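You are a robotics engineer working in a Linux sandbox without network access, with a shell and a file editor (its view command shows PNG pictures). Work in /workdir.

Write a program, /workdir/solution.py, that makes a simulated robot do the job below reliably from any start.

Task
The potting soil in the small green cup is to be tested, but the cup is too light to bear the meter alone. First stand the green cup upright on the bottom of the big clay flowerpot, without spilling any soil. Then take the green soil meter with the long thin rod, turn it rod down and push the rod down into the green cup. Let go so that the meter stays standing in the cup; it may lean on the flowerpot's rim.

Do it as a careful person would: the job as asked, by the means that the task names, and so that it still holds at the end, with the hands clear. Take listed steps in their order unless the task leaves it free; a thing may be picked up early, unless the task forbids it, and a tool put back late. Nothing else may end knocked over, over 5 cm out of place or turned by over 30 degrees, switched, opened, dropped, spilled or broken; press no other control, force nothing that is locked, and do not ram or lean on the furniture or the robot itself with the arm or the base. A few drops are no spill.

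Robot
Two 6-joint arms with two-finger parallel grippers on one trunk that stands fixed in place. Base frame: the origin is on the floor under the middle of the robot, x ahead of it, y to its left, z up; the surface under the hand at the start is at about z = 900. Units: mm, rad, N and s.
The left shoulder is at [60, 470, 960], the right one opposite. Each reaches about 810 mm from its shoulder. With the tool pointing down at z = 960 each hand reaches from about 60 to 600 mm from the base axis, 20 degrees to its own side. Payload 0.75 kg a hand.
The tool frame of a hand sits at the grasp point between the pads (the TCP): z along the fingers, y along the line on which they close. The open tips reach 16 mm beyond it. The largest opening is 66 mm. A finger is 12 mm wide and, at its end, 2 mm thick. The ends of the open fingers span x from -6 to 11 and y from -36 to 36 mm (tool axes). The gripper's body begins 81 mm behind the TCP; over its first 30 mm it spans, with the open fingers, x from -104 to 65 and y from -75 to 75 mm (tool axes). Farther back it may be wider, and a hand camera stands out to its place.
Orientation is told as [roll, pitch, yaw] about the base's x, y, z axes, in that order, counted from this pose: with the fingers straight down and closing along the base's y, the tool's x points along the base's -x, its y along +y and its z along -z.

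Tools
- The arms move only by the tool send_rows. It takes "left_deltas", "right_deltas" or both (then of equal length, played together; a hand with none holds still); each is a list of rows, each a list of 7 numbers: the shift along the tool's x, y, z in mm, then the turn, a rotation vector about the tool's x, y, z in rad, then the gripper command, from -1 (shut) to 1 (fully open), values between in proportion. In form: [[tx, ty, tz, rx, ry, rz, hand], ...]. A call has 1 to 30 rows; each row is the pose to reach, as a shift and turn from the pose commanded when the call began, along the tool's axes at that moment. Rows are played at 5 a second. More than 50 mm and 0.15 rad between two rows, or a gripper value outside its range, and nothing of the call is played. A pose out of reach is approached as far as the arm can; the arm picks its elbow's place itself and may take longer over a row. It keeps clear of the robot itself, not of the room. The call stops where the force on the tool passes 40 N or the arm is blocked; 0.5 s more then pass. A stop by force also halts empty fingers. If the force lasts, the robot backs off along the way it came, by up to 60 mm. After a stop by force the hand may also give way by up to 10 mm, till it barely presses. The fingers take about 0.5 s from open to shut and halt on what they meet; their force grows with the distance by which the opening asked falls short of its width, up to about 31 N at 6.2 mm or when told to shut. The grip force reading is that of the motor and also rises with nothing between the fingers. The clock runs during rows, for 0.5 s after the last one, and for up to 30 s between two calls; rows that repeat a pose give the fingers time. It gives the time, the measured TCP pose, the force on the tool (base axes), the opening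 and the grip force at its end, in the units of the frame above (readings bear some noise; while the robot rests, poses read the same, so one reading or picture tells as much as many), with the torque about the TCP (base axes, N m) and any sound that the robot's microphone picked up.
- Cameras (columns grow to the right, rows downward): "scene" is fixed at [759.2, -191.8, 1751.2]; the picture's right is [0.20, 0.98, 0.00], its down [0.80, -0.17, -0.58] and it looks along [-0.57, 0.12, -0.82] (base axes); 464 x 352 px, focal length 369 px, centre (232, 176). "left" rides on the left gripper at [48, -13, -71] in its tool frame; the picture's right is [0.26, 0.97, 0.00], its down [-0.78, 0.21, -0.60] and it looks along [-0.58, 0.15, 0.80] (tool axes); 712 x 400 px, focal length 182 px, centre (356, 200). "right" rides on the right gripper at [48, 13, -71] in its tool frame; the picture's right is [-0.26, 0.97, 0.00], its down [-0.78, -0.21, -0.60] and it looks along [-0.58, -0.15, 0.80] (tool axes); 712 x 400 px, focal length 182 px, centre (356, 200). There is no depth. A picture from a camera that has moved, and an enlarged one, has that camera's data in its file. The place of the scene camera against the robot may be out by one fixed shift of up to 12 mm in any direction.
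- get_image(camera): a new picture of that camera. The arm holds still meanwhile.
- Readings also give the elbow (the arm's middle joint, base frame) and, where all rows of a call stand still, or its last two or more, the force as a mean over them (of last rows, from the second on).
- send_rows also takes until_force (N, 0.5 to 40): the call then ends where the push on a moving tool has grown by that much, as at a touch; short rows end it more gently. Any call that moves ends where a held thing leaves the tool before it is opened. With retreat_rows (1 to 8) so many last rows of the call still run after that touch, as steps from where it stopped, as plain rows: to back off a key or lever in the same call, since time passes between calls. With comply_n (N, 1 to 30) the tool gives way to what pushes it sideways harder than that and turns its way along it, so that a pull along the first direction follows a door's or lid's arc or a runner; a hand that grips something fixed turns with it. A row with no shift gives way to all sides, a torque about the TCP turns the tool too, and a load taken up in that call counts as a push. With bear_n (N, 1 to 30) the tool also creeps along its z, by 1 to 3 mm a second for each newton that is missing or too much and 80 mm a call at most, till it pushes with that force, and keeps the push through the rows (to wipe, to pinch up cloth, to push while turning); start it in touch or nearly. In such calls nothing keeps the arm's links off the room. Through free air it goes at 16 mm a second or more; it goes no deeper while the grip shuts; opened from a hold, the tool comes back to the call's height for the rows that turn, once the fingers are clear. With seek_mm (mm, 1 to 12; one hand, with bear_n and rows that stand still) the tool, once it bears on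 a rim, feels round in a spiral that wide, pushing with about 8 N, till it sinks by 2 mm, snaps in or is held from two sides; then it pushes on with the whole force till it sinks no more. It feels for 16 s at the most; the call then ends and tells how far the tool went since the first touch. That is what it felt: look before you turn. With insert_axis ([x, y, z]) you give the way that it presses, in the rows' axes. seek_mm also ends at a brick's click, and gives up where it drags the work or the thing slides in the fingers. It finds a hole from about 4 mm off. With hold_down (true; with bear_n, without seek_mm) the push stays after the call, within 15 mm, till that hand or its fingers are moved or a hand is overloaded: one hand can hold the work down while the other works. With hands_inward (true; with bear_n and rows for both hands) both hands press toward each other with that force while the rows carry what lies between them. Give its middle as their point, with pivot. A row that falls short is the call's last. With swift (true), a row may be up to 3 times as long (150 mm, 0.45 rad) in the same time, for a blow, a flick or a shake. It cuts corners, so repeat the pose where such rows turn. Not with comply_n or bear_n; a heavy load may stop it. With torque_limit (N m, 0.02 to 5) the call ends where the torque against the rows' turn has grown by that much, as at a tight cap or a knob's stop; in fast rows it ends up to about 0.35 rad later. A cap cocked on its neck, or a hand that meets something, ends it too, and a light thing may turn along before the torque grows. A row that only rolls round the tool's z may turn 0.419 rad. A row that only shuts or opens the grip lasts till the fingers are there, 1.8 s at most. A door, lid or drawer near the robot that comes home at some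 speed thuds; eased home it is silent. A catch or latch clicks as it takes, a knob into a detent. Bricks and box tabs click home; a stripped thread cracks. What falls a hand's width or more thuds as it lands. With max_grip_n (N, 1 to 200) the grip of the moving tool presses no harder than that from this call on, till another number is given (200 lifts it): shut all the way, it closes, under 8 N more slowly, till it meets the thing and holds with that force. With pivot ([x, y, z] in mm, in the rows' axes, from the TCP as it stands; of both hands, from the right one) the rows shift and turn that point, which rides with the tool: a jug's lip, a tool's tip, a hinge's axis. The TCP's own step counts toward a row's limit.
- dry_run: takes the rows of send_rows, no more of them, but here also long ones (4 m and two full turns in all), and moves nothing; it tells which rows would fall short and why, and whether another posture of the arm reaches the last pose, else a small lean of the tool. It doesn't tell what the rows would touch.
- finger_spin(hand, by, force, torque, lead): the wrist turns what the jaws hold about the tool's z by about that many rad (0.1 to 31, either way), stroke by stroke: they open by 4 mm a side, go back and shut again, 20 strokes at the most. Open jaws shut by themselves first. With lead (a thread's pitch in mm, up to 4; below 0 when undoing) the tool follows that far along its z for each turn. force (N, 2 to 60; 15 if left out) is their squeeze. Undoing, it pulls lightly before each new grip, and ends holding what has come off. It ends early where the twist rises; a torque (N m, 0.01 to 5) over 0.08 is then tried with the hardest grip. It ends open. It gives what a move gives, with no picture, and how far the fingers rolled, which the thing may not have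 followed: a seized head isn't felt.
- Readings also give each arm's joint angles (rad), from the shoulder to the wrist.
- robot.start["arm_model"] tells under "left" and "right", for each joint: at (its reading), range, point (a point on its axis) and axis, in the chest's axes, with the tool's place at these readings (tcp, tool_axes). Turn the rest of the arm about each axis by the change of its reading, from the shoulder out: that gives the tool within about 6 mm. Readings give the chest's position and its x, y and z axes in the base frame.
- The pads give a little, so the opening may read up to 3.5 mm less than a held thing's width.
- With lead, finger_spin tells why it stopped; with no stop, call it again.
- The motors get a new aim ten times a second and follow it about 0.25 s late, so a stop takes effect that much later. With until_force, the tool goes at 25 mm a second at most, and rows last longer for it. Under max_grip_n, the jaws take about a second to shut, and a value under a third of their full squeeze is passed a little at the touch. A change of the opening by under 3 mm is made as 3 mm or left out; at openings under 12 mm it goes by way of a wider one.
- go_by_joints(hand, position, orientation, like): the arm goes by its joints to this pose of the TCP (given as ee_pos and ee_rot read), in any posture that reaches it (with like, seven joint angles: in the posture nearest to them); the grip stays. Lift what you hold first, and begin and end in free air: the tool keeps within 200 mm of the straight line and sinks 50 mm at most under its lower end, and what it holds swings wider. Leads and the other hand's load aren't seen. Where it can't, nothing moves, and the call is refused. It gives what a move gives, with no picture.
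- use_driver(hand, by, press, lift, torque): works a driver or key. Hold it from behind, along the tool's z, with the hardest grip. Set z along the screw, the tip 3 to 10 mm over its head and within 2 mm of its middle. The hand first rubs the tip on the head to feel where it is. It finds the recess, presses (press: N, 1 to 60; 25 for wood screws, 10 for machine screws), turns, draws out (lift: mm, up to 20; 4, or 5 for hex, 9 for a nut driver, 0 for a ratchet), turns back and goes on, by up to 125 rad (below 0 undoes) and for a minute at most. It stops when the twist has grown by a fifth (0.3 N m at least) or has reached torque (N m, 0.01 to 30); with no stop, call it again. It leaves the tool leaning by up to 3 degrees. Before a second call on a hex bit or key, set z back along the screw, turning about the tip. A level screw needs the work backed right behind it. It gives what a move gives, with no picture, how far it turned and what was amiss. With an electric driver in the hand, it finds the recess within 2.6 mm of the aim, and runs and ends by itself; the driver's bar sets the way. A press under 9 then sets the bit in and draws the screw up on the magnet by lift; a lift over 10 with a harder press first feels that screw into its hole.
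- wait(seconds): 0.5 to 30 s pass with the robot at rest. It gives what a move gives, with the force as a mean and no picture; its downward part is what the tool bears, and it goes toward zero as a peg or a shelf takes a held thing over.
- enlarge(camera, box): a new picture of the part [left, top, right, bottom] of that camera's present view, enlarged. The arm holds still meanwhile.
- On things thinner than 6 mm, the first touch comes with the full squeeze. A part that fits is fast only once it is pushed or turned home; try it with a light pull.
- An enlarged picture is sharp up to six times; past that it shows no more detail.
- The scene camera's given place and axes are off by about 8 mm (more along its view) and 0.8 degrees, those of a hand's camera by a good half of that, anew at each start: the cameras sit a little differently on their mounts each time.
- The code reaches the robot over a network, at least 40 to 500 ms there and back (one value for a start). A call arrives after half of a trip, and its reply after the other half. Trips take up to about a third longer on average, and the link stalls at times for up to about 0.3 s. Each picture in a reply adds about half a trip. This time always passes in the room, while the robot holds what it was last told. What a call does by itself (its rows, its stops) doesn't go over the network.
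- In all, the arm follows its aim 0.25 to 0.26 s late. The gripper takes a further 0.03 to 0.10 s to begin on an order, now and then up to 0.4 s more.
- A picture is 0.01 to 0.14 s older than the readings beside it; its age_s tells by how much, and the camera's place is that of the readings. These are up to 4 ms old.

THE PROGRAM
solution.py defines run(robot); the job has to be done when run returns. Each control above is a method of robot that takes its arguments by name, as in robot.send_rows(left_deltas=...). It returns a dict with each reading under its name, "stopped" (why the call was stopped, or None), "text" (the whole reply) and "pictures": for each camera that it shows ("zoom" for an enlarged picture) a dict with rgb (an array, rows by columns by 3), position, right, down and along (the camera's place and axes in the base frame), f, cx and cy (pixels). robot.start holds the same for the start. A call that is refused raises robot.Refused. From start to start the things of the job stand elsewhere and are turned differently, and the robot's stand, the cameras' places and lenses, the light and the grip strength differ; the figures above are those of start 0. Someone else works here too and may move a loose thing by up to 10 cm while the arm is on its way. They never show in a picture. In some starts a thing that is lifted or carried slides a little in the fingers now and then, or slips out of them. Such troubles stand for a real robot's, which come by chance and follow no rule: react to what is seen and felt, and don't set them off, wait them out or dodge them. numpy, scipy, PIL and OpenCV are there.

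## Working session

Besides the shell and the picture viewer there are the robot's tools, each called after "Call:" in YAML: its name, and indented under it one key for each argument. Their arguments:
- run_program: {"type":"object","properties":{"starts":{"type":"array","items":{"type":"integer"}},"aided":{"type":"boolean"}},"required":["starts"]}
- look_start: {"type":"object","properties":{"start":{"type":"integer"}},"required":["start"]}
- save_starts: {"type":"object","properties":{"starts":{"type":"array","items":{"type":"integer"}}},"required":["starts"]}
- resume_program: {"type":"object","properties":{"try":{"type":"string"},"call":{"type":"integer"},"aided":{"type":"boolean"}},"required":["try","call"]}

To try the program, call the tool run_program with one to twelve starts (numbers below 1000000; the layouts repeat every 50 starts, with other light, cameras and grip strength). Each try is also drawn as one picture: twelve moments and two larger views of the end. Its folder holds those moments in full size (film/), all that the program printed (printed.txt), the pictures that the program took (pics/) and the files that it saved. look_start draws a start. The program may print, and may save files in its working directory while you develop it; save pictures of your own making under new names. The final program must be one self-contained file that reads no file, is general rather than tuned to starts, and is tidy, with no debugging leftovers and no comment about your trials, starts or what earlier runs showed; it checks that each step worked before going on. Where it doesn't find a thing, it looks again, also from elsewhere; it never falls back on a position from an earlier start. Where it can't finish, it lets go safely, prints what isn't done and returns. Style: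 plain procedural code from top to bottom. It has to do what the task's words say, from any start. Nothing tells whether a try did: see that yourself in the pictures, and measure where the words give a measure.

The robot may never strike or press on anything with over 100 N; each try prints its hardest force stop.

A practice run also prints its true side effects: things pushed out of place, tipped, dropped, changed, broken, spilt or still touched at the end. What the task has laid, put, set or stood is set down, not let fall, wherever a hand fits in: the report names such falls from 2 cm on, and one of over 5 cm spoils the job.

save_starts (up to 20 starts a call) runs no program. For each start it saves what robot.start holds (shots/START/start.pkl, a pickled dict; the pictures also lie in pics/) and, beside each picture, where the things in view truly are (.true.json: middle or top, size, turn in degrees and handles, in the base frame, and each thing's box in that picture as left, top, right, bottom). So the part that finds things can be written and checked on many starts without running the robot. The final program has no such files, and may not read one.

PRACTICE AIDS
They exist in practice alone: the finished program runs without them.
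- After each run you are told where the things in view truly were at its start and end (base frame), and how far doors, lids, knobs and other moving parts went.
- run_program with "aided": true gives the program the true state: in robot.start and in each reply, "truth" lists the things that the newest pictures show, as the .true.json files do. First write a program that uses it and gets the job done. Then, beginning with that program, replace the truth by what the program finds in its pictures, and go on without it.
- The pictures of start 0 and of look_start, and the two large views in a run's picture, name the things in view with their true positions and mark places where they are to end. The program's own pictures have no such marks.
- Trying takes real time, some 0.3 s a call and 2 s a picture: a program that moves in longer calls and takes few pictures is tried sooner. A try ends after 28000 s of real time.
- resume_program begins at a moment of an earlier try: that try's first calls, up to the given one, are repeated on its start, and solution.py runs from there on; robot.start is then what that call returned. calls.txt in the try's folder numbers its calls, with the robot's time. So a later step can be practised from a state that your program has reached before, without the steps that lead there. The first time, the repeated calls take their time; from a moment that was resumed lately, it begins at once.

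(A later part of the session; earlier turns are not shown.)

View /workdir/dev/m1.png

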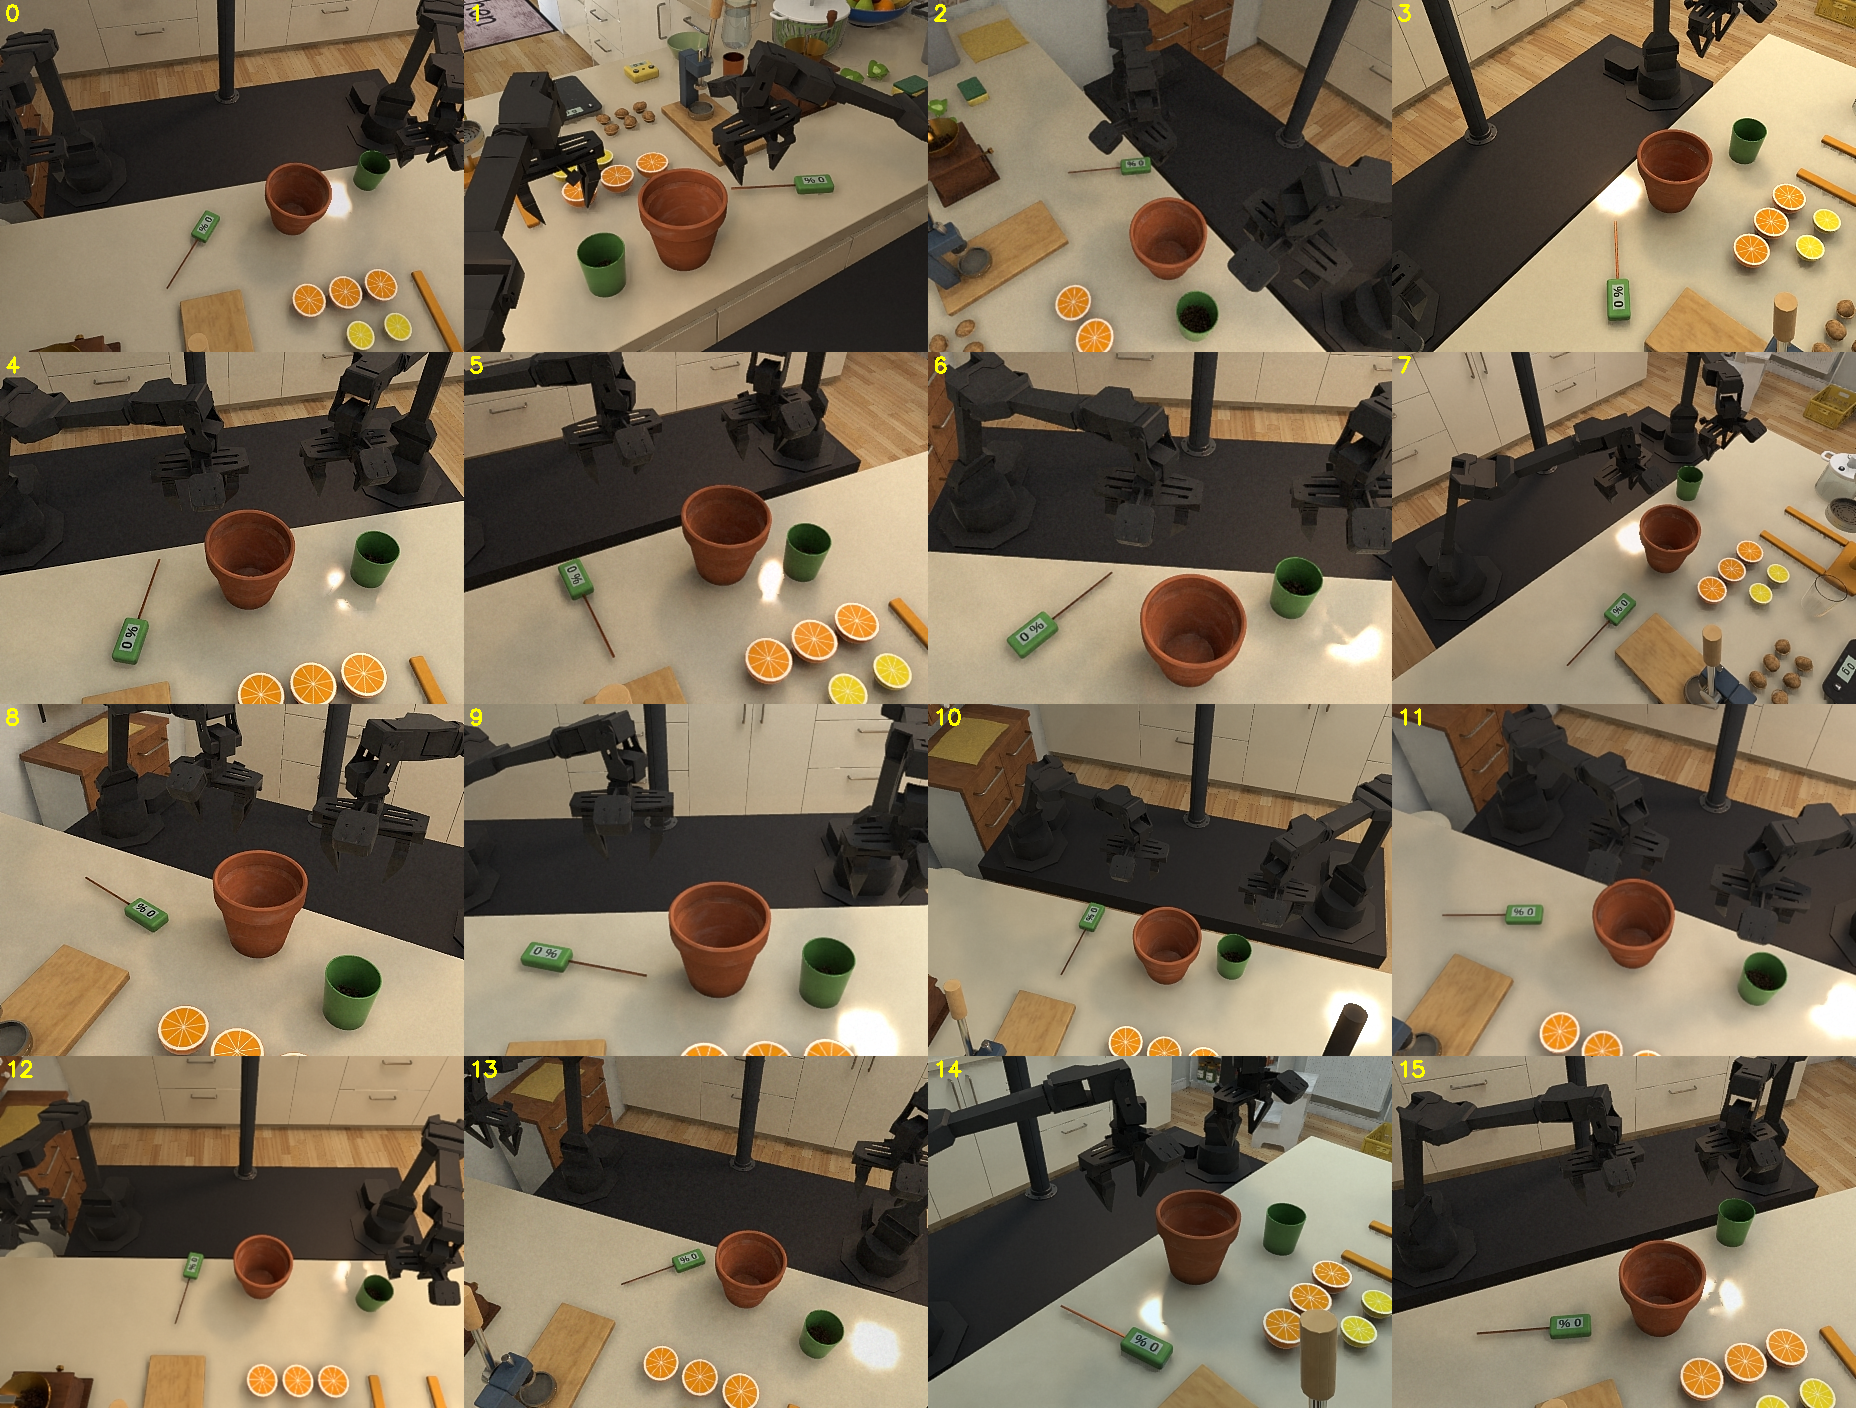

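View /workdir/dev/m4.png

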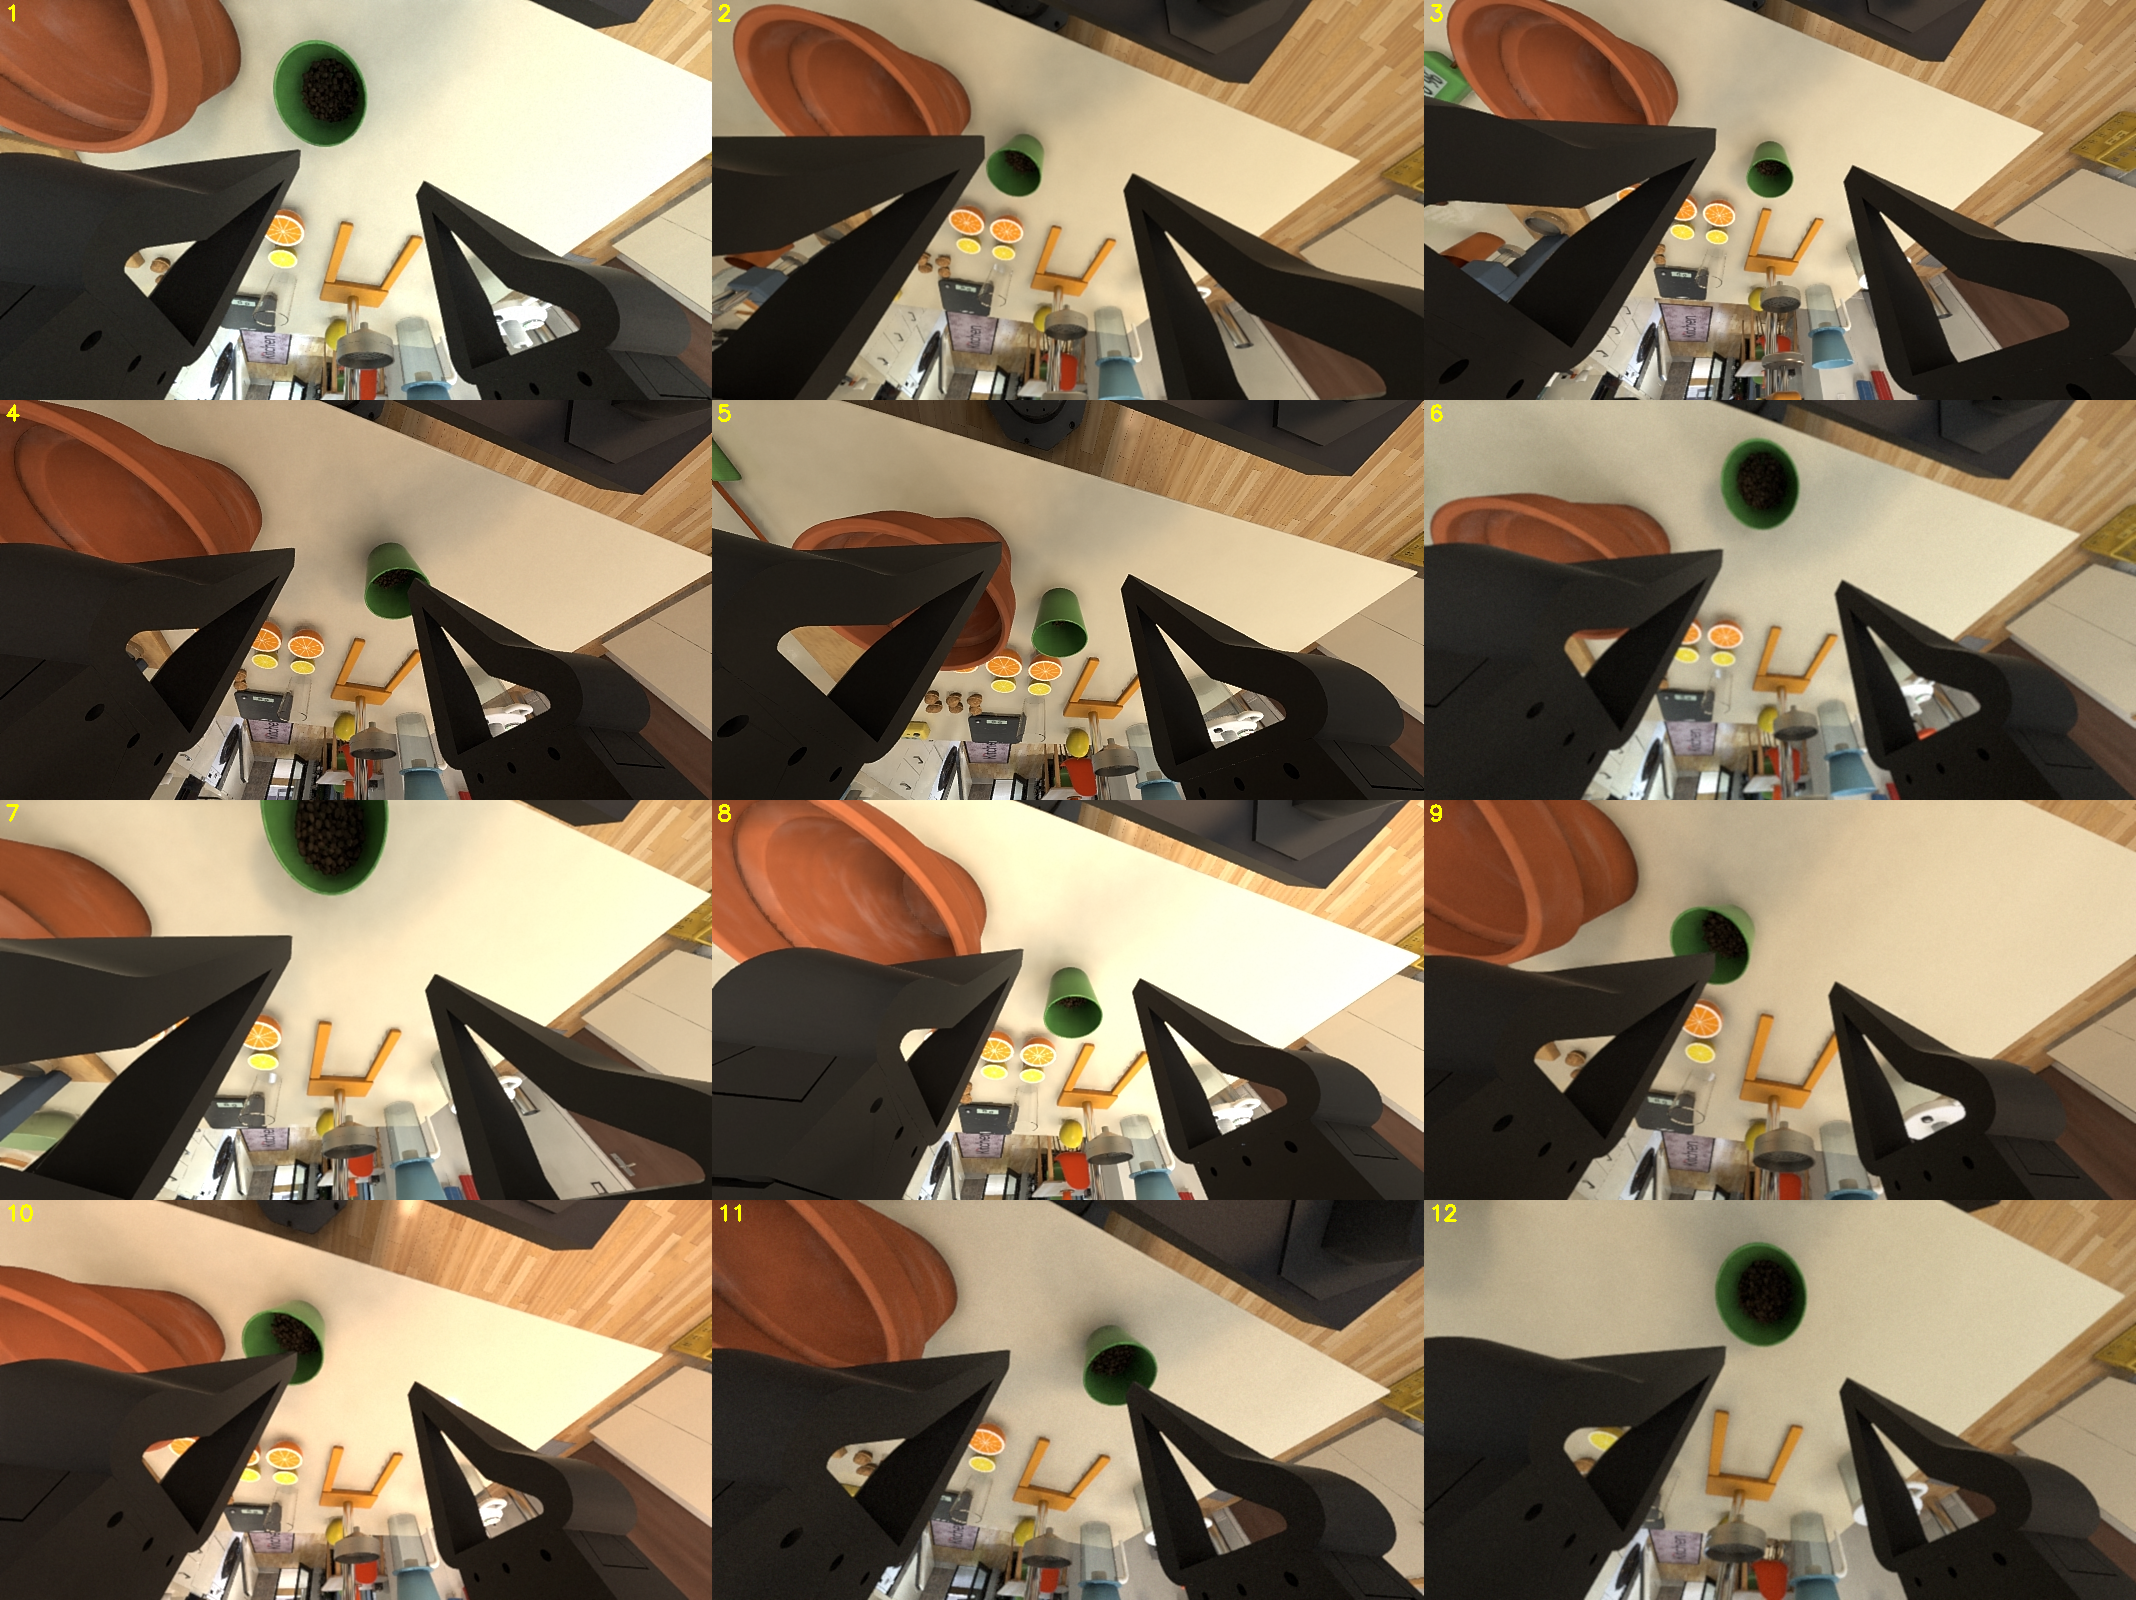

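```bash
cd /workdir; cat > dev/cams.py <<'E'
import pickle,json,os,numpy as np
from scipy.spatial.transform import Rotation as Ro
np.set_printoptions(precision=2,suppress=True,linewidth=200)
D=np.diag([-1.,1,-1])
ids=sorted(int(x) for x in os.listdir('shots'))
for s in ids[:20]:
    d=pickle.load(open(f'shots/{s}/start.pkl','rb'))
    o=[]
    for h in['left','right']:
        R=Ro.from_euler('xyz',d[h+'_ee_rot']).as_matrix()@D
        p=d['pictures'][h]
        o+=[R.T@(p['position']-d[h+'_ee_pos']),R.T@p['along']]
    print(s,*o)
names={}
for s in ids:
    for c in ['scene','left','right']:
        for t in json.load(open(f'shots/{s}/pics/000_{c}.true.json'))['things']:
            if 'size' in t and 'centre' in t and t['name'] not in('soil cup','clay plant pot','soil moisture meter'):
                names.setdefault((t['name'],tuple(t['size'])),set()).add(tuple(int(round(x,-1)) for x in t['centre'][:2]))
for k,v in names.items(): print(k,sorted(v)[:6],len(v))
E
python3 dev/cams.py
cat > solution.py <<'E'
import numpy as np, pickle
from scipy.spatial.transform import Rotation as Ro
def run(robot):
    s=robot.start
    p=s['pictures']['scene']
    for t in s['truth']['things'] if isinstance(s['truth'],dict) else s['truth']:
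        if t['name'] in('soil cup','clay plant pot','soil moisture meter'):
            c=np.array(t['centre'])-p['position']
            u=p['cx']+p['f']*(c@p['right'])/(c@p['along']); v=p['cy']+p['f']*(c@p['down'])/(c@p['along'])
            w={'soil cup':40,'clay plant pot':70,'soil moisture meter':70}[t['name']]
            r=robot.enlarge(camera='scene',box=[int(u-w),int(v-w),int(u+w),int(v+w)])
            z=r['pictures']['zoom']
            print(t['name'],{k:(x if k!='rgb' else x.shape) for k,x in z.items()},r['time'])
    print(r['text']); print(r.keys()); print(r['truth'])
    r=robot.send_rows(left_deltas=[[0,0,-10,0,0,0,1]])
    print(r['text']); print(r.keys(), r['pictures'].keys())
    r=robot.dry_run(left_deltas=[[0,0,-10,0,0,0,1],[0,0,-1000,0,0,0,1]])
    print(r)
    r=robot.wait(seconds=0.5)
    print(r['text'])
    r=robot.get_image(camera='left')
    print(r['text'])
E
```

```text
0 [ 47.82 -12.84 -71.34] [-0.58  0.15  0.8 ] [ 46.75  12.46 -70.95] [-0.58 -0.15  0.8 ]
1 [ 48.26 -12.6  -71.36] [-0.58  0.15  0.8 ] [ 48.33  14.   -70.57] [-0.58 -0.15  0.8 ]
2 [ 48.06 -12.44 -71.32] [-0.58  0.15  0.8 ] [ 48.97  12.95 -71.02] [-0.58 -0.15  0.8 ]
3 [ 47.93 -12.94 -71.13] [-0.58  0.15  0.8 ] [ 48.98  12.96 -70.88] [-0.58 -0.15  0.8 ]
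4 [ 48.06 -12.8  -71.25] [-0.58  0.15  0.8 ] [ 47.67  11.69 -70.49] [-0.58 -0.16  0.8 ]
5 [ 47.94 -12.6  -71.16] [-0.58  0.15  0.8 ] [ 48.74  11.34 -71.07] [-0.58 -0.15  0.8 ]
6 [ 48.07 -12.85 -71.28] [-0.58  0.15  0.8 ] [ 46.94  11.8  -71.01] [-0.58 -0.15  0.8 ]
7 [ 47.87 -12.5  -71.51] [-0.58  0.15  0.8 ] [ 49.35  12.45 -70.91] [-0.58 -0.15  0.8 ]
8 [ 48.06 -12.76 -71.28] [-0.58  0.15  0.8 ] [ 48.5   14.25 -70.74] [-0.58 -0.15  0.8 ]
9 [ 48.24 -13.09 -71.31] [-0.58  0.15  0.8 ] [ 47.17  11.14 -71.11] [-0.58 -0.15  0.8 ]
10 [ 48.02 -12.5  -71.26] [-0.58  0.15  0.8 ] [ 46.88  12.59 -71.13] [-0.58 -0.15  0.8 ]
11 [ 47.93 -12.56 -71.08] [-0.58  0.15  0.8 ] [ 48.24  14.   -71.03] [-0.58 -0.15  0.8 ]
12 [ 47.96 -12.49 -71.6 ] [-0.58  0.15  0.8 ] [ 48.98  13.78 -70.87] [-0.58 -0.15  0.8 ]
13 [ 48.03 -12.84 -71.03] [-0.58  0.15  0.8 ] [ 49.43  13.44 -71.23] [-0.58 -0.15  0.8 ]
14 [ 48.01 -12.85 -71.19] [-0.58  0.15  0.8 ] [ 48.63  13.82 -71.11] [-0.57 -0.15  0.8 ]
15 [ 48.12 -12.8  -71.26] [-0.58  0.15  0.8 ] [ 47.15  13.39 -70.8 ] [-0.58 -0.15  0.8 ]
16 [ 48.1  -12.74 -71.23] [-0.58  0.15  0.8 ] [ 48.55  13.31 -70.95] [-0.58 -0.15  0.8 ]
17 [ 47.97 -12.85 -71.18] [-0.58  0.15  0.8 ] [ 49.04  11.32 -71.19] [-0.58 -0.15  0.8 ]
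18 [ 47.94 -12.84 -71.14] [-0.58  0.15  0.8 ] [ 47.75  13.72 -70.92] [-0.58 -0.15  0.8 ]
19 [ 47.79 -12.75 -70.99] [-0.58  0.15  0.8 ] [ 48.83  11.34 -71.13] [-0.58 -0.15  0.8 ]
('orange half', (74.0, 74.0, 37.0)) [(570, -70), (570, -20), (570, 20), (570, 30), (570, 60), (570, 80)] 20
('lemon half', (58.0, 58.0, 29.0)) [(660, 20), (660, 60), (660, 100), (660, 120), (660, 150), (660, 160)] 12
('lever citrus press', (170.0, 280.0, 355.0)) [(690, 330), (690, 380), (690, 430), (740, 330), (740, 380)] 5
('hand coffee mill', (150.0, 150.0, 172.0)) [(640, -460), (640, -410), (690, -460), (690, -410)] 4
('washed lettuce heart', (70.0, 67.0, 45.0)) [(620, -690), (620, -640), (620, -590), (670, -590)] 4
('vacuum storage jar', (120.0, 132.0, 102.0)) [(630, 640), (630, 690), (680, 640)] 3
('juice glass', (72.0, 68.0, 95.0)) [(770, 200), (770, 250)] 2
('lever nut cracker', (140.0, 280.0, 170.0)) [(650, -230), (650, -180), (650, -130)] 3
```

Call:
run_program:
  starts: [8]
  aided: true

```text
start 8: the program crashed; ended at 1 s after 1 calls; force stops 0; side effects: none; picture: runs/003_start8/film.png
truly, at the start (base frame, mm): soil cup middle [415.0, 225.0, 943.0], turned -161.0 degrees; soil moisture meter middle [366.0, -236.0, 911.0], turned -102.0 degrees; clay plant pot middle [333.0, 40.0, 970.0], turned 92.0 degrees; orange half middle [570.0, 200.0, 918.0], turned -90.0 degrees; orange half middle [570.0, 115.0, 918.0], turned -90.0 degrees; orange half middle [570.0, 30.0, 918.0], turned -90.0 degrees; lemon half middle [660.0, 200.0, 914.0], turned -90.0 degrees; lemon half middle [660.0, 115.0, 914.0], turned -90.0 degrees; nut cracker ram middle [700.0, -180.0, 1035.0], slid to 0.1 (shut 0.0, open 47.0); lever nut cracker middle [650.0, -180.0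, 985.0], turned -90.0 degrees; nut cracker lever middle [694.0, -210.0, 1152.0], turned to 0.1 degrees (shut 0.0, open 90.0)
truly, at the end (base frame, mm): soil cup middle [415.0, 225.0, 943.0], turned -161.0 degrees; soil moisture meter middle [366.0, -236.0, 911.0], turned -102.0 degrees; clay plant pot middle [333.0, 40.0, 970.0], turned 92.0 degrees; orange half middle [570.0, 200.0, 918.0], turned -90.0 degrees; orange half middle [570.0, 115.0, 918.0], turned -90.0 degrees; orange half middle [570.0, 30.0, 918.0], turned -90.0 degrees; lemon half middle [660.0, 200.0, 914.0], turned -90.0 degrees; lemon half middle [660.0, 115.0, 914.0], turned -90.0 degrees; nut cracker ram middle [700.0, -180.0, 1035.0], slid to 0.1 (shut 0.0, open 47.0); lever nut cracker middle [650.0, -180.0, 985.0], turned -90.0 degrees; nut cracker lever middle [694.0, -210.0, 1152.0], turned to 0.1 degrees (shut 0.0, open 90.0)
truly, parts that move: nut cracker ram slides from 0 (shut) to 47 (open) mm: 0.1 at the start, 0.1 to 0.1 on the way, 0.1 at the end; nut cracker lever turns from 0 (shut) to 90 (open) degrees: 0.1 at the start, 0.1 to 0.1 on the way, 0.1 at the end
Traceback (most recent call last):
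  File "solution.py", line 13, in run
    print(t['name'],{k:(x if k!='rgb' else x.shape) for k,x in z.items()},r['time'])
                                                                          ~^^^^^^^^
KeyError: 'time'
```

```bash
cd /workdir; sed -i "s/,r\['time'\])/)/" solution.py; sed -i "s/print(r\['truth'\])/print(r.get('truth'))/" solution.py; ls runs/003_start8 runs
```

```text
runs:
003_start8

runs/003_start8:
calls.txt
film
film.png
pics
printed.txt
solution.py
```

Call:
run_program:
  starts: [8]
  aided: true

```text
start 8: the program ran to its end; ended at 6 s after 7 calls; force stops 0; side effects: none; picture: runs/004_start8/film.png
truly, at the start (base frame, mm): soil cup middle [415.0, 225.0, 943.0], turned -161.0 degrees; soil moisture meter middle [366.0, -236.0, 911.0], turned -102.0 degrees; clay plant pot middle [333.0, 40.0, 970.0], turned 92.0 degrees; orange half middle [570.0, 200.0, 918.0], turned -90.0 degrees; orange half middle [570.0, 115.0, 918.0], turned -90.0 degrees; orange half middle [570.0, 30.0, 918.0], turned -90.0 degrees; lemon half middle [660.0, 200.0, 914.0], turned -90.0 degrees; lemon half middle [660.0, 115.0, 914.0], turned -90.0 degrees; nut cracker ram middle [700.0, -180.0, 1035.0], slid to 0.1 (shut 0.0, open 47.0); lever nut cracker middle [650.0, -180.0, 985.0], turned -90.0 degrees; nut cracker lever middle [694.0, -210.0, 1152.0], turned to 0.1 degrees (shut 0.0, open 90.0)
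truly, at the end (base frame, mm): soil cup middle [415.0, 225.0, 943.0], turned -161.0 degrees; soil moisture meter middle [366.0, -236.0, 911.0], turned -102.0 degrees; clay plant pot middle [333.0, 40.0, 970.0], turned 92.0 degrees; orange half middle [570.0, 200.0, 918.0], turned -90.0 degrees; orange half middle [570.0, 115.0, 918.0], turned -90.0 degrees; orange half middle [570.0, 30.0, 918.0], turned -90.0 degrees; lemon half middle [660.0, 200.0, 914.0], turned -90.0 degrees; lemon half middle [660.0, 115.0, 914.0], turned -90.0 degrees; nut cracker ram middle [700.0, -180.0, 1035.0], slid to 0.1 (shut 0.0, open 47.0); lever nut cracker middle [650.0, -180.0, 985.0], turned -90.0 degrees; nut cracker lever middle [694.0, -210.0, 1152.0], turned to 0.1 degrees (shut 0.0, open 90.0)
truly, parts that move: nut cracker ram slides from 0 (shut) to 47 (open) mm: 0.1 at the start, 0.1 to 0.1 on the way, 0.1 at the end; nut cracker lever turns from 0 (shut) to 90 (open) degrees: 0.1 at the start, 0.1 to 0.1 on the way, 0.1 at the end
hes the last pose from here)', 'truth': [{'name': 'soil cup', 'centre': [415.0, 225.0, 943.0], 'size': [80.0, 76.0, 85.0], 'yaw': -161.0, 'tilt': 0, 'foot_top_z': [900.0, 985.0]}, {'name': 'soil moisture meter', 'centre': [366.0, -236.0, 911.0], 'size': [220.0, 44.0, 22.0], 'yaw': -102.0, 'tilt': 0, 'foot_top_z': [900.0, 922.0]}, {'name': 'clay plant pot', 'centre': [333.0, 40.0, 970.0], 'size': [155.0, 155.0, 140.0], 'yaw': 92.0, 'tilt': 0, 'foot_top_z': [900.0, 1040.0]}, {'name': 'orange half', 'centre': [570.0, 200.0, 918.0], 'size': [74.0, 74.0, 37.0], 'yaw': -90.0, 'tilt': 0, 'foot_top_z': [900.0, 937.0]}, {'name': 'orange half', 'centre': [570.0, 115.0, 918.0], 'size': [74.0, 74.0, 37.0], 'yaw': -90.0, 'tilt': 0, 'foot_top_z': [900.0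, 937.0]}, {'name': 'orange half', 'centre': [570.0, 30.0, 918.0], 'size': [74.0, 74.0, 37.0], 'yaw': -90.0, 'tilt': 0, 'foot_top_z': [900.0, 937.0]}, {'name': 'lemon half', 'centre': [660.0, 200.0, 914.0], 'size': [58.0, 58.0, 29.0], 'yaw': -90.0, 'tilt': 0, 'foot_top_z': [900.0, 929.0]}, {'name': 'lemon half', 'centre': [660.0, 115.0, 914.0], 'size': [58.0, 58.0, 29.0], 'yaw': -90.0, 'tilt': 0, 'foot_top_z': [900.0, 929.0]}, {'name': 'nut cracker ram', 'centre': [700.0, -180.0, 1035.0], 'moves': 'slides', 'axis': [0.0, 0.0, -1.0], 'now': 0.1, 'shut_open': [0.0, 47.0]}, {'name': 'lever nut cracker', 'centre': [650.0, -180.0, 985.0], 'size': [140.0, 280.0, 170.0], 'yaw': -90.0, 'tilt': 0, 'foot_top_z': [900.0, 1070.0]}, {'name': 'nut cracker lever', 'centre': [694.0, -210.0, 1152.0], 'handles': [[678.0, -210.0, 1212.0]], 'moves': 'turns', 'axis': [0.0, -1.0, 0.0], 'pivot': [720.0, -210.0, 1051.0], 'now': 0.1, 'shut_open': [0.0, 90.0]}], 'pictures': {}}
time: 4.9
left_ee_pos: [301.5, 187.6, 1099.0]
left_ee_rot: [0.011, 0.004, 0.0]
left_contact_force: [-4.9, 6.1, -7.4]
left_mean force: [-5.14, 7.11, -7.75]
left_ft_torque: [-0.31, -0.16, -0.05]
left_grip_width: 66.0
left_grasp_force: 0.1
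left_joint angles: [0.866, 0.058, 0.0, 1.37, -0.003, 1.724, 0.864]
left_elbow: [109.9, 410.8, 1256.0]
right_ee_pos: [281.9, -68.5, 1090.1]
right_ee_rot: [-0.016, 0.007, 0.0]
right_contact_force: [-4.4, -9.9, -7.6]
right_mean force: [-4.76, -9.61, -7.04]
right_ft_torque: [0.26, -0.04, 0.07]
right_grip_width: 66.0
right_grasp_force: 0.1
right_joint angles: [1.066, 0.401, 0.0, 0.911, -0.002, 1.847, 1.065]
right_elbow: [142.9, -318.9, 1212.8]
chest position: [0.2, 0.1, 960.1]
chest axes: [[1.0, 0.0, 0.0], [0.0, 1.0, 0.0], [0.0, 0.0, 1.0]]
taken
```

```bash
cd /workdir; cut -c1-700 runs/004_start8/printed.txt | head -40 | grep -v "^left_\|^right_"; cat runs/004_start8/calls.txt | cut -c1-200; ls runs/004_start8/pics runs/004_start8/film; python3 -c "
import cv2,glob,numpy as np
f=sorted(glob.glob('runs/004_start8/pics/*zoom*.png'))
print(f)
cv2.imwrite('dev/m.png',np.hstack([cv2.resize(cv2.imread(x),(600,600)) for x in f]))"
```

```text
soil cup {'position': array([ 870.8,  253.3, 1513.6]), 'right': array([-0.4527,  0.8917,  0.    ]), 'down': array([ 0.5604,  0.2845, -0.7778]), 'along': array([-0.6935, -0.3521, -0.6285]), 'f': 2041.0, 'cx': -304.8, 'cy': -360.8, 'age_s': 0.033, 'rgb': (352, 464, 3)}
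soil moisture meter {'position': array([ 870.8,  253.3, 1513.6]), 'right': array([-0.4527,  0.8917,  0.    ]), 'down': array([ 0.5604,  0.2845, -0.7778]), 'along': array([-0.6935, -0.3521, -0.6285]), 'f': 1166.3, 'cx': 501.0, 'cy': 118.2, 'age_s': 0.044, 'rgb': (352, 464, 3)}
clay plant pot {'position': array([ 870.8,  253.3, 1513.6]), 'right': array([-0.4527,  0.8917,  0.    ]), 'down': array([ 0.5604,  0.2845, -0.7778]), 'along': array([-0.6935, -0.3521, -0.6285]), 'f': 1166.3, 'cx': 154.1, 'cy': 88.0, 'age_s': 0.026, 'rgb': (352, 464, 3)}
2.51 times; it has an f, cx and cy of its own
dict_keys(['stopped', 'text', '2.51 times; it has an f, cx and cy of its own', 'truth', 'pictures'])
[{'name': 'soil cup', 'centre': [415.0, 225.0, 943.0], 'size': [80.0, 76.0, 85.0], 'yaw': -161.0, 'tilt': 0, 'foot_top_z': [900.0, 985.0]}, {'name': 'soil moisture meter', 'centre': [366.0, -236.0, 911.0], 'size': [220.0, 44.0, 22.0], 'yaw': -102.0, 'tilt': 0, 'foot_top_z': [900.0, 922.0]}, {'name': 'clay plant pot', 'centre': [333.0, 40.0, 970.0], 'size': [155.0, 155.0, 140.0], 'yaw': 92.0, 'tilt': 0, 'foot_top_z': [900.0, 1040.0]}, {'name': 'orange half', 'centre': [570.0, 200.0, 918.0], 'size': [74.0, 74.0, 37.0], 'yaw': -90.0, 'tilt': 0, 'foot_top_z': [900.0, 937.0]}, {'name': 'orange half', 'centre': [570.0, 115.0, 918.0], 'size': [74.0, 74.0, 37.0], 'yaw': -90.0, 'tilt': 0, 'foot_top_z
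time: 3.0
left joints allow a turn about the tool's z of: [3.84, -2.094]
chest position: [0.2, 0.1, 960.1]
chest axes: [[1.0, 0.0, 0.0], [0.0, 1.0, 0.0], [0.0, 0.0, 1.0]]
dict_keys(['stopped', 'text', 'time', 'left_ee_pos', 'left_ee_rot', 'left_contact_force', 'left_ft_torque', 'left_grip_width', 'left_grasp_force', 'left_joint angles', 'left_elbow', 'right_ee_pos', 'right_ee_rot', 'right_contact_force', 'right_ft_torque', 'right_grip_width', 'right_grasp_force', 'right_joint angles', 'right_elbow', "left joints allow a turn about the tool's z of", 'chest position', 'chest axes', 'truth', 'pictures']) dict_keys([])
{'stopped': None, 'text': 'left hand would fall short: row 2 (row 2: joint 5 at its end (1 is at the shoulder); short by 891.0 mm and 0.0 rad; no clear posture reaches the last pose from here)', 'left hand would fall short': 'row 2 (row 2: joint 5 at its end (1 is at the shoulder); short by 891.0 mm and 0.0 rad; no clear posture reaches the last pose from here)', 'truth': [{'name': 'soil cup', 'centre': [415.0, 225.0, 943.0], 'size': [80.0, 76.0, 85.0], 'yaw': -161.0, 'tilt': 0, 'foot_top_z': [900.0, 985.0]}, {'name': 'soil moisture meter', 'centre': [366.0, -236.0, 911.0], 'size': [220.0, 44.0, 22.0], 'yaw': -102.0, 'tilt': 0, 'foot_top_z': [900.0, 922.0]}, {'name': 'clay plant pot', 'centr
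time: 4.9
1 0.2 s enlarge
2 0.9 s enlarge
3 1.6 s enlarge
4 3.0 s send_rows
5 3.4 s dry_run
6 4.9 s wait
7 5.3 s get_image
runs/004_start8/film:
00_0s.png
01_0s.png
02_0s.png
03_5s.png
04_5s.png
05_5s.png
06_5s.png
07_5s.png
08_5s.png
09_6s.png
10_6s.png
11_6s.png

runs/004_start8/pics:
000_left.json
000_left.png
000_right.json
000_right.png
000_scene.json
000_scene.png
001_zoom.json
001_zoom.png
002_zoom.json
002_zoom.png
003_zoom.json
003_zoom.png
007_left.json
007_left.png
['runs/004_start8/pics/001_zoom.png', 'runs/004_start8/pics/002_zoom.png', 'runs/004_start8/pics/003_zoom.png']
```

View /workdir/dev/m.png

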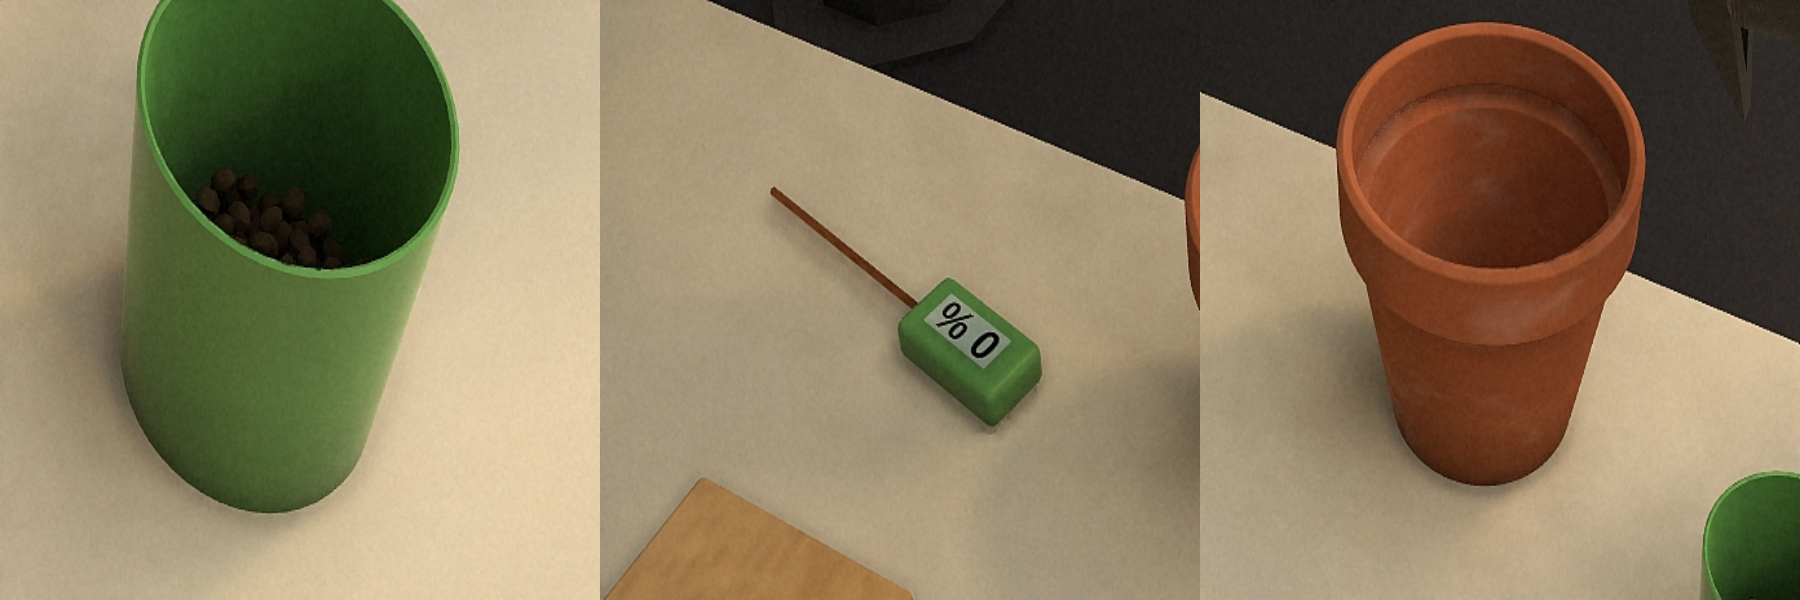

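```bash
cd /workdir; cat > dev/lib0.py <<'E'
import numpy as np, pickle, cv2
from scipy.spatial.transform import Rotation as Ro
np.set_printoptions(precision=2,suppress=True,linewidth=200)
DOWN=np.diag([-1.,1,-1])
S={}
LOG=[]
def note(r):
    for k,v in r.items():
        if k.startswith(('left_','right_')) or k=='time': S[k]=v
    return r
def pose(h):
    return np.array(S[h+'_ee_pos'],float), Ro.from_euler('xyz',S[h+'_ee_rot']).as_matrix()@DOWN
def rz(a): return Ro.from_euler('z',a,degrees=True).as_matrix()
def ry(a): return Ro.from_euler('y',a,degrees=True).as_matrix()
def rx(a): return Ro.from_euler('x',a,degrees=True).as_matrix()
def move(robot,h,p,R,g=1,step=30,turn=0.12,**kw):
    p0,R0=pose(h)
    d=R0.T@(np.array(p,float)-p0); w=Ro.from_matrix(R0.T@R).as_rotvec()
    n=int(max(1,np.ceil(np.linalg.norm(d)/step),np.ceil(np.linalg.norm(w)/turn)))
    n=min(n,30)
    rows=[[*(d*i/n).tolist(),*(w*i/n).tolist(),g] for i in range(1,n+1)]
    r=note(robot.send_rows(**{h+'_deltas':rows},**kw))
    p1,R1=pose(h)
    print(h,'move ->',np.array(p),'err',p1-p,np.degrees(Ro.from_matrix(R1@R.T).as_rotvec()),'F',S[h+'_contact_force'],r['stopped'])
    return r
def snap(robot,cam,tag,at=None,w=None):
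    if at is None: r=robot.get_image(camera=cam); pic=r['pictures'][cam]
    else:
        p=robot.start['pictures']['scene']; c=np.array(at)-p['position']; z=c@p['along']
        u=p['cx']+p['f']*(c@p['right'])/z; v=p['cy']+p['f']*(c@p['down'])/z; w=w*p['f']/z
        r=robot.enlarge(camera=cam,box=[int(u-w*1.32),int(v-w),int(u+w*1.32),int(v+w)]); pic=r['pictures']['zoom']
    LOG.append(dict(tag=tag,pic=pic,S=dict(S),truth=r.get('truth')))
    pickle.dump(LOG,open('log.pkl','wb'))
    return pic
def truth(r,name):
    return [t for t in r['truth'] if t['name']==name][0]
E
cat dev/lib0.py - > solution.py <<'E'
def run(robot):
    note(robot.start)
    pot=np.array(truth(robot.start,'clay plant pot')['centre']); cup=np.array(truth(robot.start,'soil cup')['centre']); met=np.array(truth(robot.start,'soil moisture meter')['centre'])
    sc=robot.start['pictures']['scene']
    snap(robot,'scene','pot',pot,110); snap(robot,'scene','cup',cup,70); snap(robot,'scene','met',met,110)
    move(robot,'right',[330,-330,1120],DOWN)
    # gripper seen square-on from the scene camera
    P=np.array([400,260,1080.])
    a=P-sc['position']; a/=np.linalg.norm(a)
    z=np.array([0,0,-1.]); z=z-a*(z@a); z/=np.linalg.norm(z)
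    for k,ang in enumerate([0,90,-90]):
        x=a; y=np.cross(z,x); R=np.c_[x,y,z]@rz(ang)
        move(robot,'left',P,R); move(robot,'left',P,R)
        snap(robot,'scene',f'grip{ang}',P-z*60,100)
        if ang==0:
            snap(robot,'left','open')
            move(robot,'left',P,R,g=-1); note(robot.wait(seconds=0.5)); snap(robot,'scene','shut',P-z*60,100); snap(robot,'left','shut'); print(S['left_grip_width'],S['left_grasp_force'])
            move(robot,'left',P,R,g=0); note(robot.wait(seconds=0.5)); snap(robot,'left','half'); print(S['left_grip_width'])
        if ang==90:
            move(robot,'left',P,np.c_[x,y,z])
    move(robot,'left',P,DOWN)
    for yaw,pit,off in [(-40,0,[20,60,1130]),(-40,-20,[-20,60,1130]),(-40,-40,[-60,60,1130]),(-40,-20,[-20,160,1100]),(40,0,[0,200,1100]),(-120,0,[0,200,1100])]:
        R=rz(yaw)@ry(pit)@DOWN
        P=np.array([pot[0]+off[0],pot[1]+off[1],off[2]])
        move(robot,'left',P,R);move(robot,'left',P,R); snap(robot,'left',f'v{yaw},{pit}')
E
```

```text
(no output)
```

Call:
run_program:
  starts: [9]
  aided: true

```text
start 9: the program ran to its end; ended at 54 s after 41 calls; force stops 0; side effects: none; picture: runs/005_start9/film.png
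truly, at the start (base frame, mm): soil cup middle [423.0, 276.0, 943.0], turned 33.0 degrees; soil moisture meter middle [360.0, -113.0, 911.0], turned 75.0 degrees; soil cup top [423.0, 276.0, 904.0], turned 33.0 degrees; clay plant pot middle [382.0, 111.0, 970.0], turned -1.0 degrees; orange half middle [570.0, 250.0, 918.0], turned -90.0 degrees; orange half middle [570.0, 165.0, 918.0], turned -90.0 degrees; lemon half middle [660.0, 250.0, 914.0], turned -90.0 degrees; orange half middle [570.0, 80.0, 918.0], turned -90.0 degrees; lever citrus press middle [690.0, 430.0, 1077.0], turned -90.0 degrees; vacuum release key middle [605.0, 650.0, 1017.0], slid to -0.0 (shut 0.0, open 3.0); juice glass middle [770.0, 250.0, 948.0], turned -90.0 degrees; vacuum jar lid middle [616.0, 691.0, 1011.0], turned to 0.0 degrees (shut 0.0, open 100.0); nut cracker ram middle [700.0, -130.0, 1035.0], slid to 0.1 (shut 0.0, open 47.0); lever nut cracker middle [650.0, -130.0, 985.0], turned -90.0 degrees; nut cracker lever middle [694.0, -160.0, 1152.0], turned to 0.1 degrees (shut 0.0, open 90.0); vacuum storage jar middle [626.0, 690.0, 951.0], turned -90.0 degrees
truly, at the end (base frame, mm): soil cup middle [423.0, 276.0, 943.0], turned 33.0 degrees; soil moisture meter middle [360.0, -113.0, 911.0], turned 75.0 degrees; soil cup top [423.0, 276.0, 904.0], turned 33.0 degrees; clay plant pot middle [382.0, 111.0, 970.0], turned -1.0 degrees; orange half middle [570.0, 250.0, 918.0], turned -90.0 degrees; orange half middle [570.0, 165.0, 918.0], turned -90.0 degrees; lemon half middle [660.0, 250.0, 914.0], turned -90.0 degrees; coffee mill crank middle [640.0, -468.0, 1109.0], turned to -0.0 degrees (shut 0.0, open 360.0); orange half middle [570.0, 80.0, 918.0], turned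 -90.0 degrees; coffee mill drawer middle [615.0, -410.0, 931.0], slid to 0.0 (shut 0.0, open 75.0); hand coffee mill middle [640.0, -410.0, 986.0], turned -90.0 degrees; lemon half middle [660.0, 165.0, 914.0], turned -90.0 degrees; lever citrus press middle [690.0, 430.0, 1077.0], turned -90.0 degrees; nut cracker lever middle [694.0, -160.0, 1152.0], turned to 0.1 degrees (shut 0.0, open 90.0); juice glass middle [770.0, 250.0, 948.0], turned -90.0 degrees; washed lettuce heart middle [618.0, -589.0, 921.0], turned -90.0 degrees
truly, parts that move: vacuum release key slides from 0 (shut) to 3 (open) mm: -0 at the start, -0 to -0 on the way, -0 at the end; vacuum jar lid turns from 0 (shut) to 100 (open) degrees: 0 at the start, 0 to 0 on the way, 0 at the end; nut cracker ram slides from 0 (shut) to 47 (open) mm: 0.1 at the start, 0.1 to 0.1 on the way, 0.1 at the end; nut cracker lever turns from 0 (shut) to 90 (open) degrees: 0.1 at the start, 0.1 to 0.1 on the way, 0.1 at the end; coffee mill drawer slides from 0 (shut) to 75 (open) mm: 0 at the start, 0 to 0 on the way, 0 at the end; citrus press ram slides from 0 (shut) to 90 (open) mm: 0 at the start, 0 to 0 on the way, 0 at the end; coffee mill crank turns from 0 (shut) to 360 (open) degrees: -0 at the start, -0 to -0 on the way, -0 at the end
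right move -> [ 330 -330 1120] err [ 2.4  1.2 -4.7] [ 0.52  0.57 -0.17] F [13.7, 8.0, 8.6] None
left move -> [ 400.  260. 1080.] err [ 1.7  0.8 -4.4] [0.69 0.89 0.46] F [11.5, -6.0, 4.5] None
left move -> [ 400.  260. 1080.] err [-0.1 -0.8 -0.4] [ 0.24 -0.23 -0.05] F [11.0, -6.9, 5.1] None
left move -> [ 400.  260. 1080.] err [-0.9 -1.5  0.4] [-0.21 -0.3  -0.55] F [6.7, -5.9, 1.7] None
0.0 25.7
left move -> [ 400.  260. 1080.] err [-0.4  0.   0.1] [-0.38 -0.11 -0.16] F [2.4, -3.2, -2.1] None
33.0
left move -> [ 400.  260. 1080.] err [-0.6  1.9  1.1] [-0.13 -0.02  0.77] F [0.4, -0.9, -2.5] None
left move -> [ 400.  260. 1080.] err [-1.   0.8  1.3] [ 0.22 -0.22 -0.03] F [0.8, 0.6, -0.3] None
left move -> [ 400.  260. 1080.] err [-1.1 -0.4  2.5] [ 0.16 -0.2  -0.64] F [-5.1, 2.4, -1.2] None
left move -> [ 400.  260. 1080.] err [ 0.8 -0.4  2.7] [-0.57 -0.34  0.16] F [0.3, -0.3, 4.8] None
left move -> [ 400.  260. 1080.] err [ 0.9 -0.2  1.7] [-0.5  -0.18  0.39] F [-2.7, 2.1, 0.0] None
left move -> [ 400.  260. 1080.] err [-0.1  1.  -3.5] [0.23 0.4  0.29] F [-12.8, 8.0, -8.7] None
left move -> [ 402.  171. 1130.] err [ 1.2  0.3 -1.5] [ 0.42 -0.13 -0.16] F [-17.0, 15.7, -14.9] None
left move -> [ 402.  171. 1130.] err [ 0.2 -1.4 -1. ] [ 0.24  0.1  -0.39] F [3.4, -1.5, 4.8] None
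left move -> [ 362.  171. 1130.] err [ 1.  -2.7 -6.1] [0.72 1.2  0.05] F [10.5, -10.0, 8.2] None
left move -> [ 362.  171. 1130.] err [-0.9  0.6 -1. ] [ 0.1  -0.3  -0.01] F [11.5, -10.5, 9.6] None
left move -> [ 322.  171. 1130.] err [-0.6 -0.9  2.6] [ 0.07 -0.05 -0.15] F [7.5, -8.9, 7.1] None
left move -> [ 322.  171. 1130.] err [-1.3 -0.4  0.5] [-0.01 -0.28 -0.13] F [6.9, -9.7, 8.0] None
left move -> [ 362.  271. 1100.] err [-3.6  3.8  2.6] [-1.43 -1.04 -0.04] F [-10.6, 4.9, -9.1] None
left move -> [ 362.  271. 1100.] err [0.8 1.7 0. ] [ 0.02  0.36 -0.01] F [-9.5, 6.4, -10.2] None
left move -> [ 382.  311. 1100.] err [ 1.8 -3.  -0.1] [ 0.22  0.18 -0.41] F [-11.9, 5.9, -11.0] None
left move -> [ 382.  311. 1100.] err [ 2.1 -1.5 -0.6] [0.23 0.35 0.39] F [8.2, -5.5, 8.3] None
left move -> [ 382.  311. 1100.] err [ 1.   0.3 -4.6] [0.06 0.56 0.42] F [13.8, -7.9, 7.8] None
left move -> [ 382.  311. 1100.] err [ 0.7  0.8 -4.2] [0.34 0.6  0.19] F [-0.5, 0.7, -9.3] None
```

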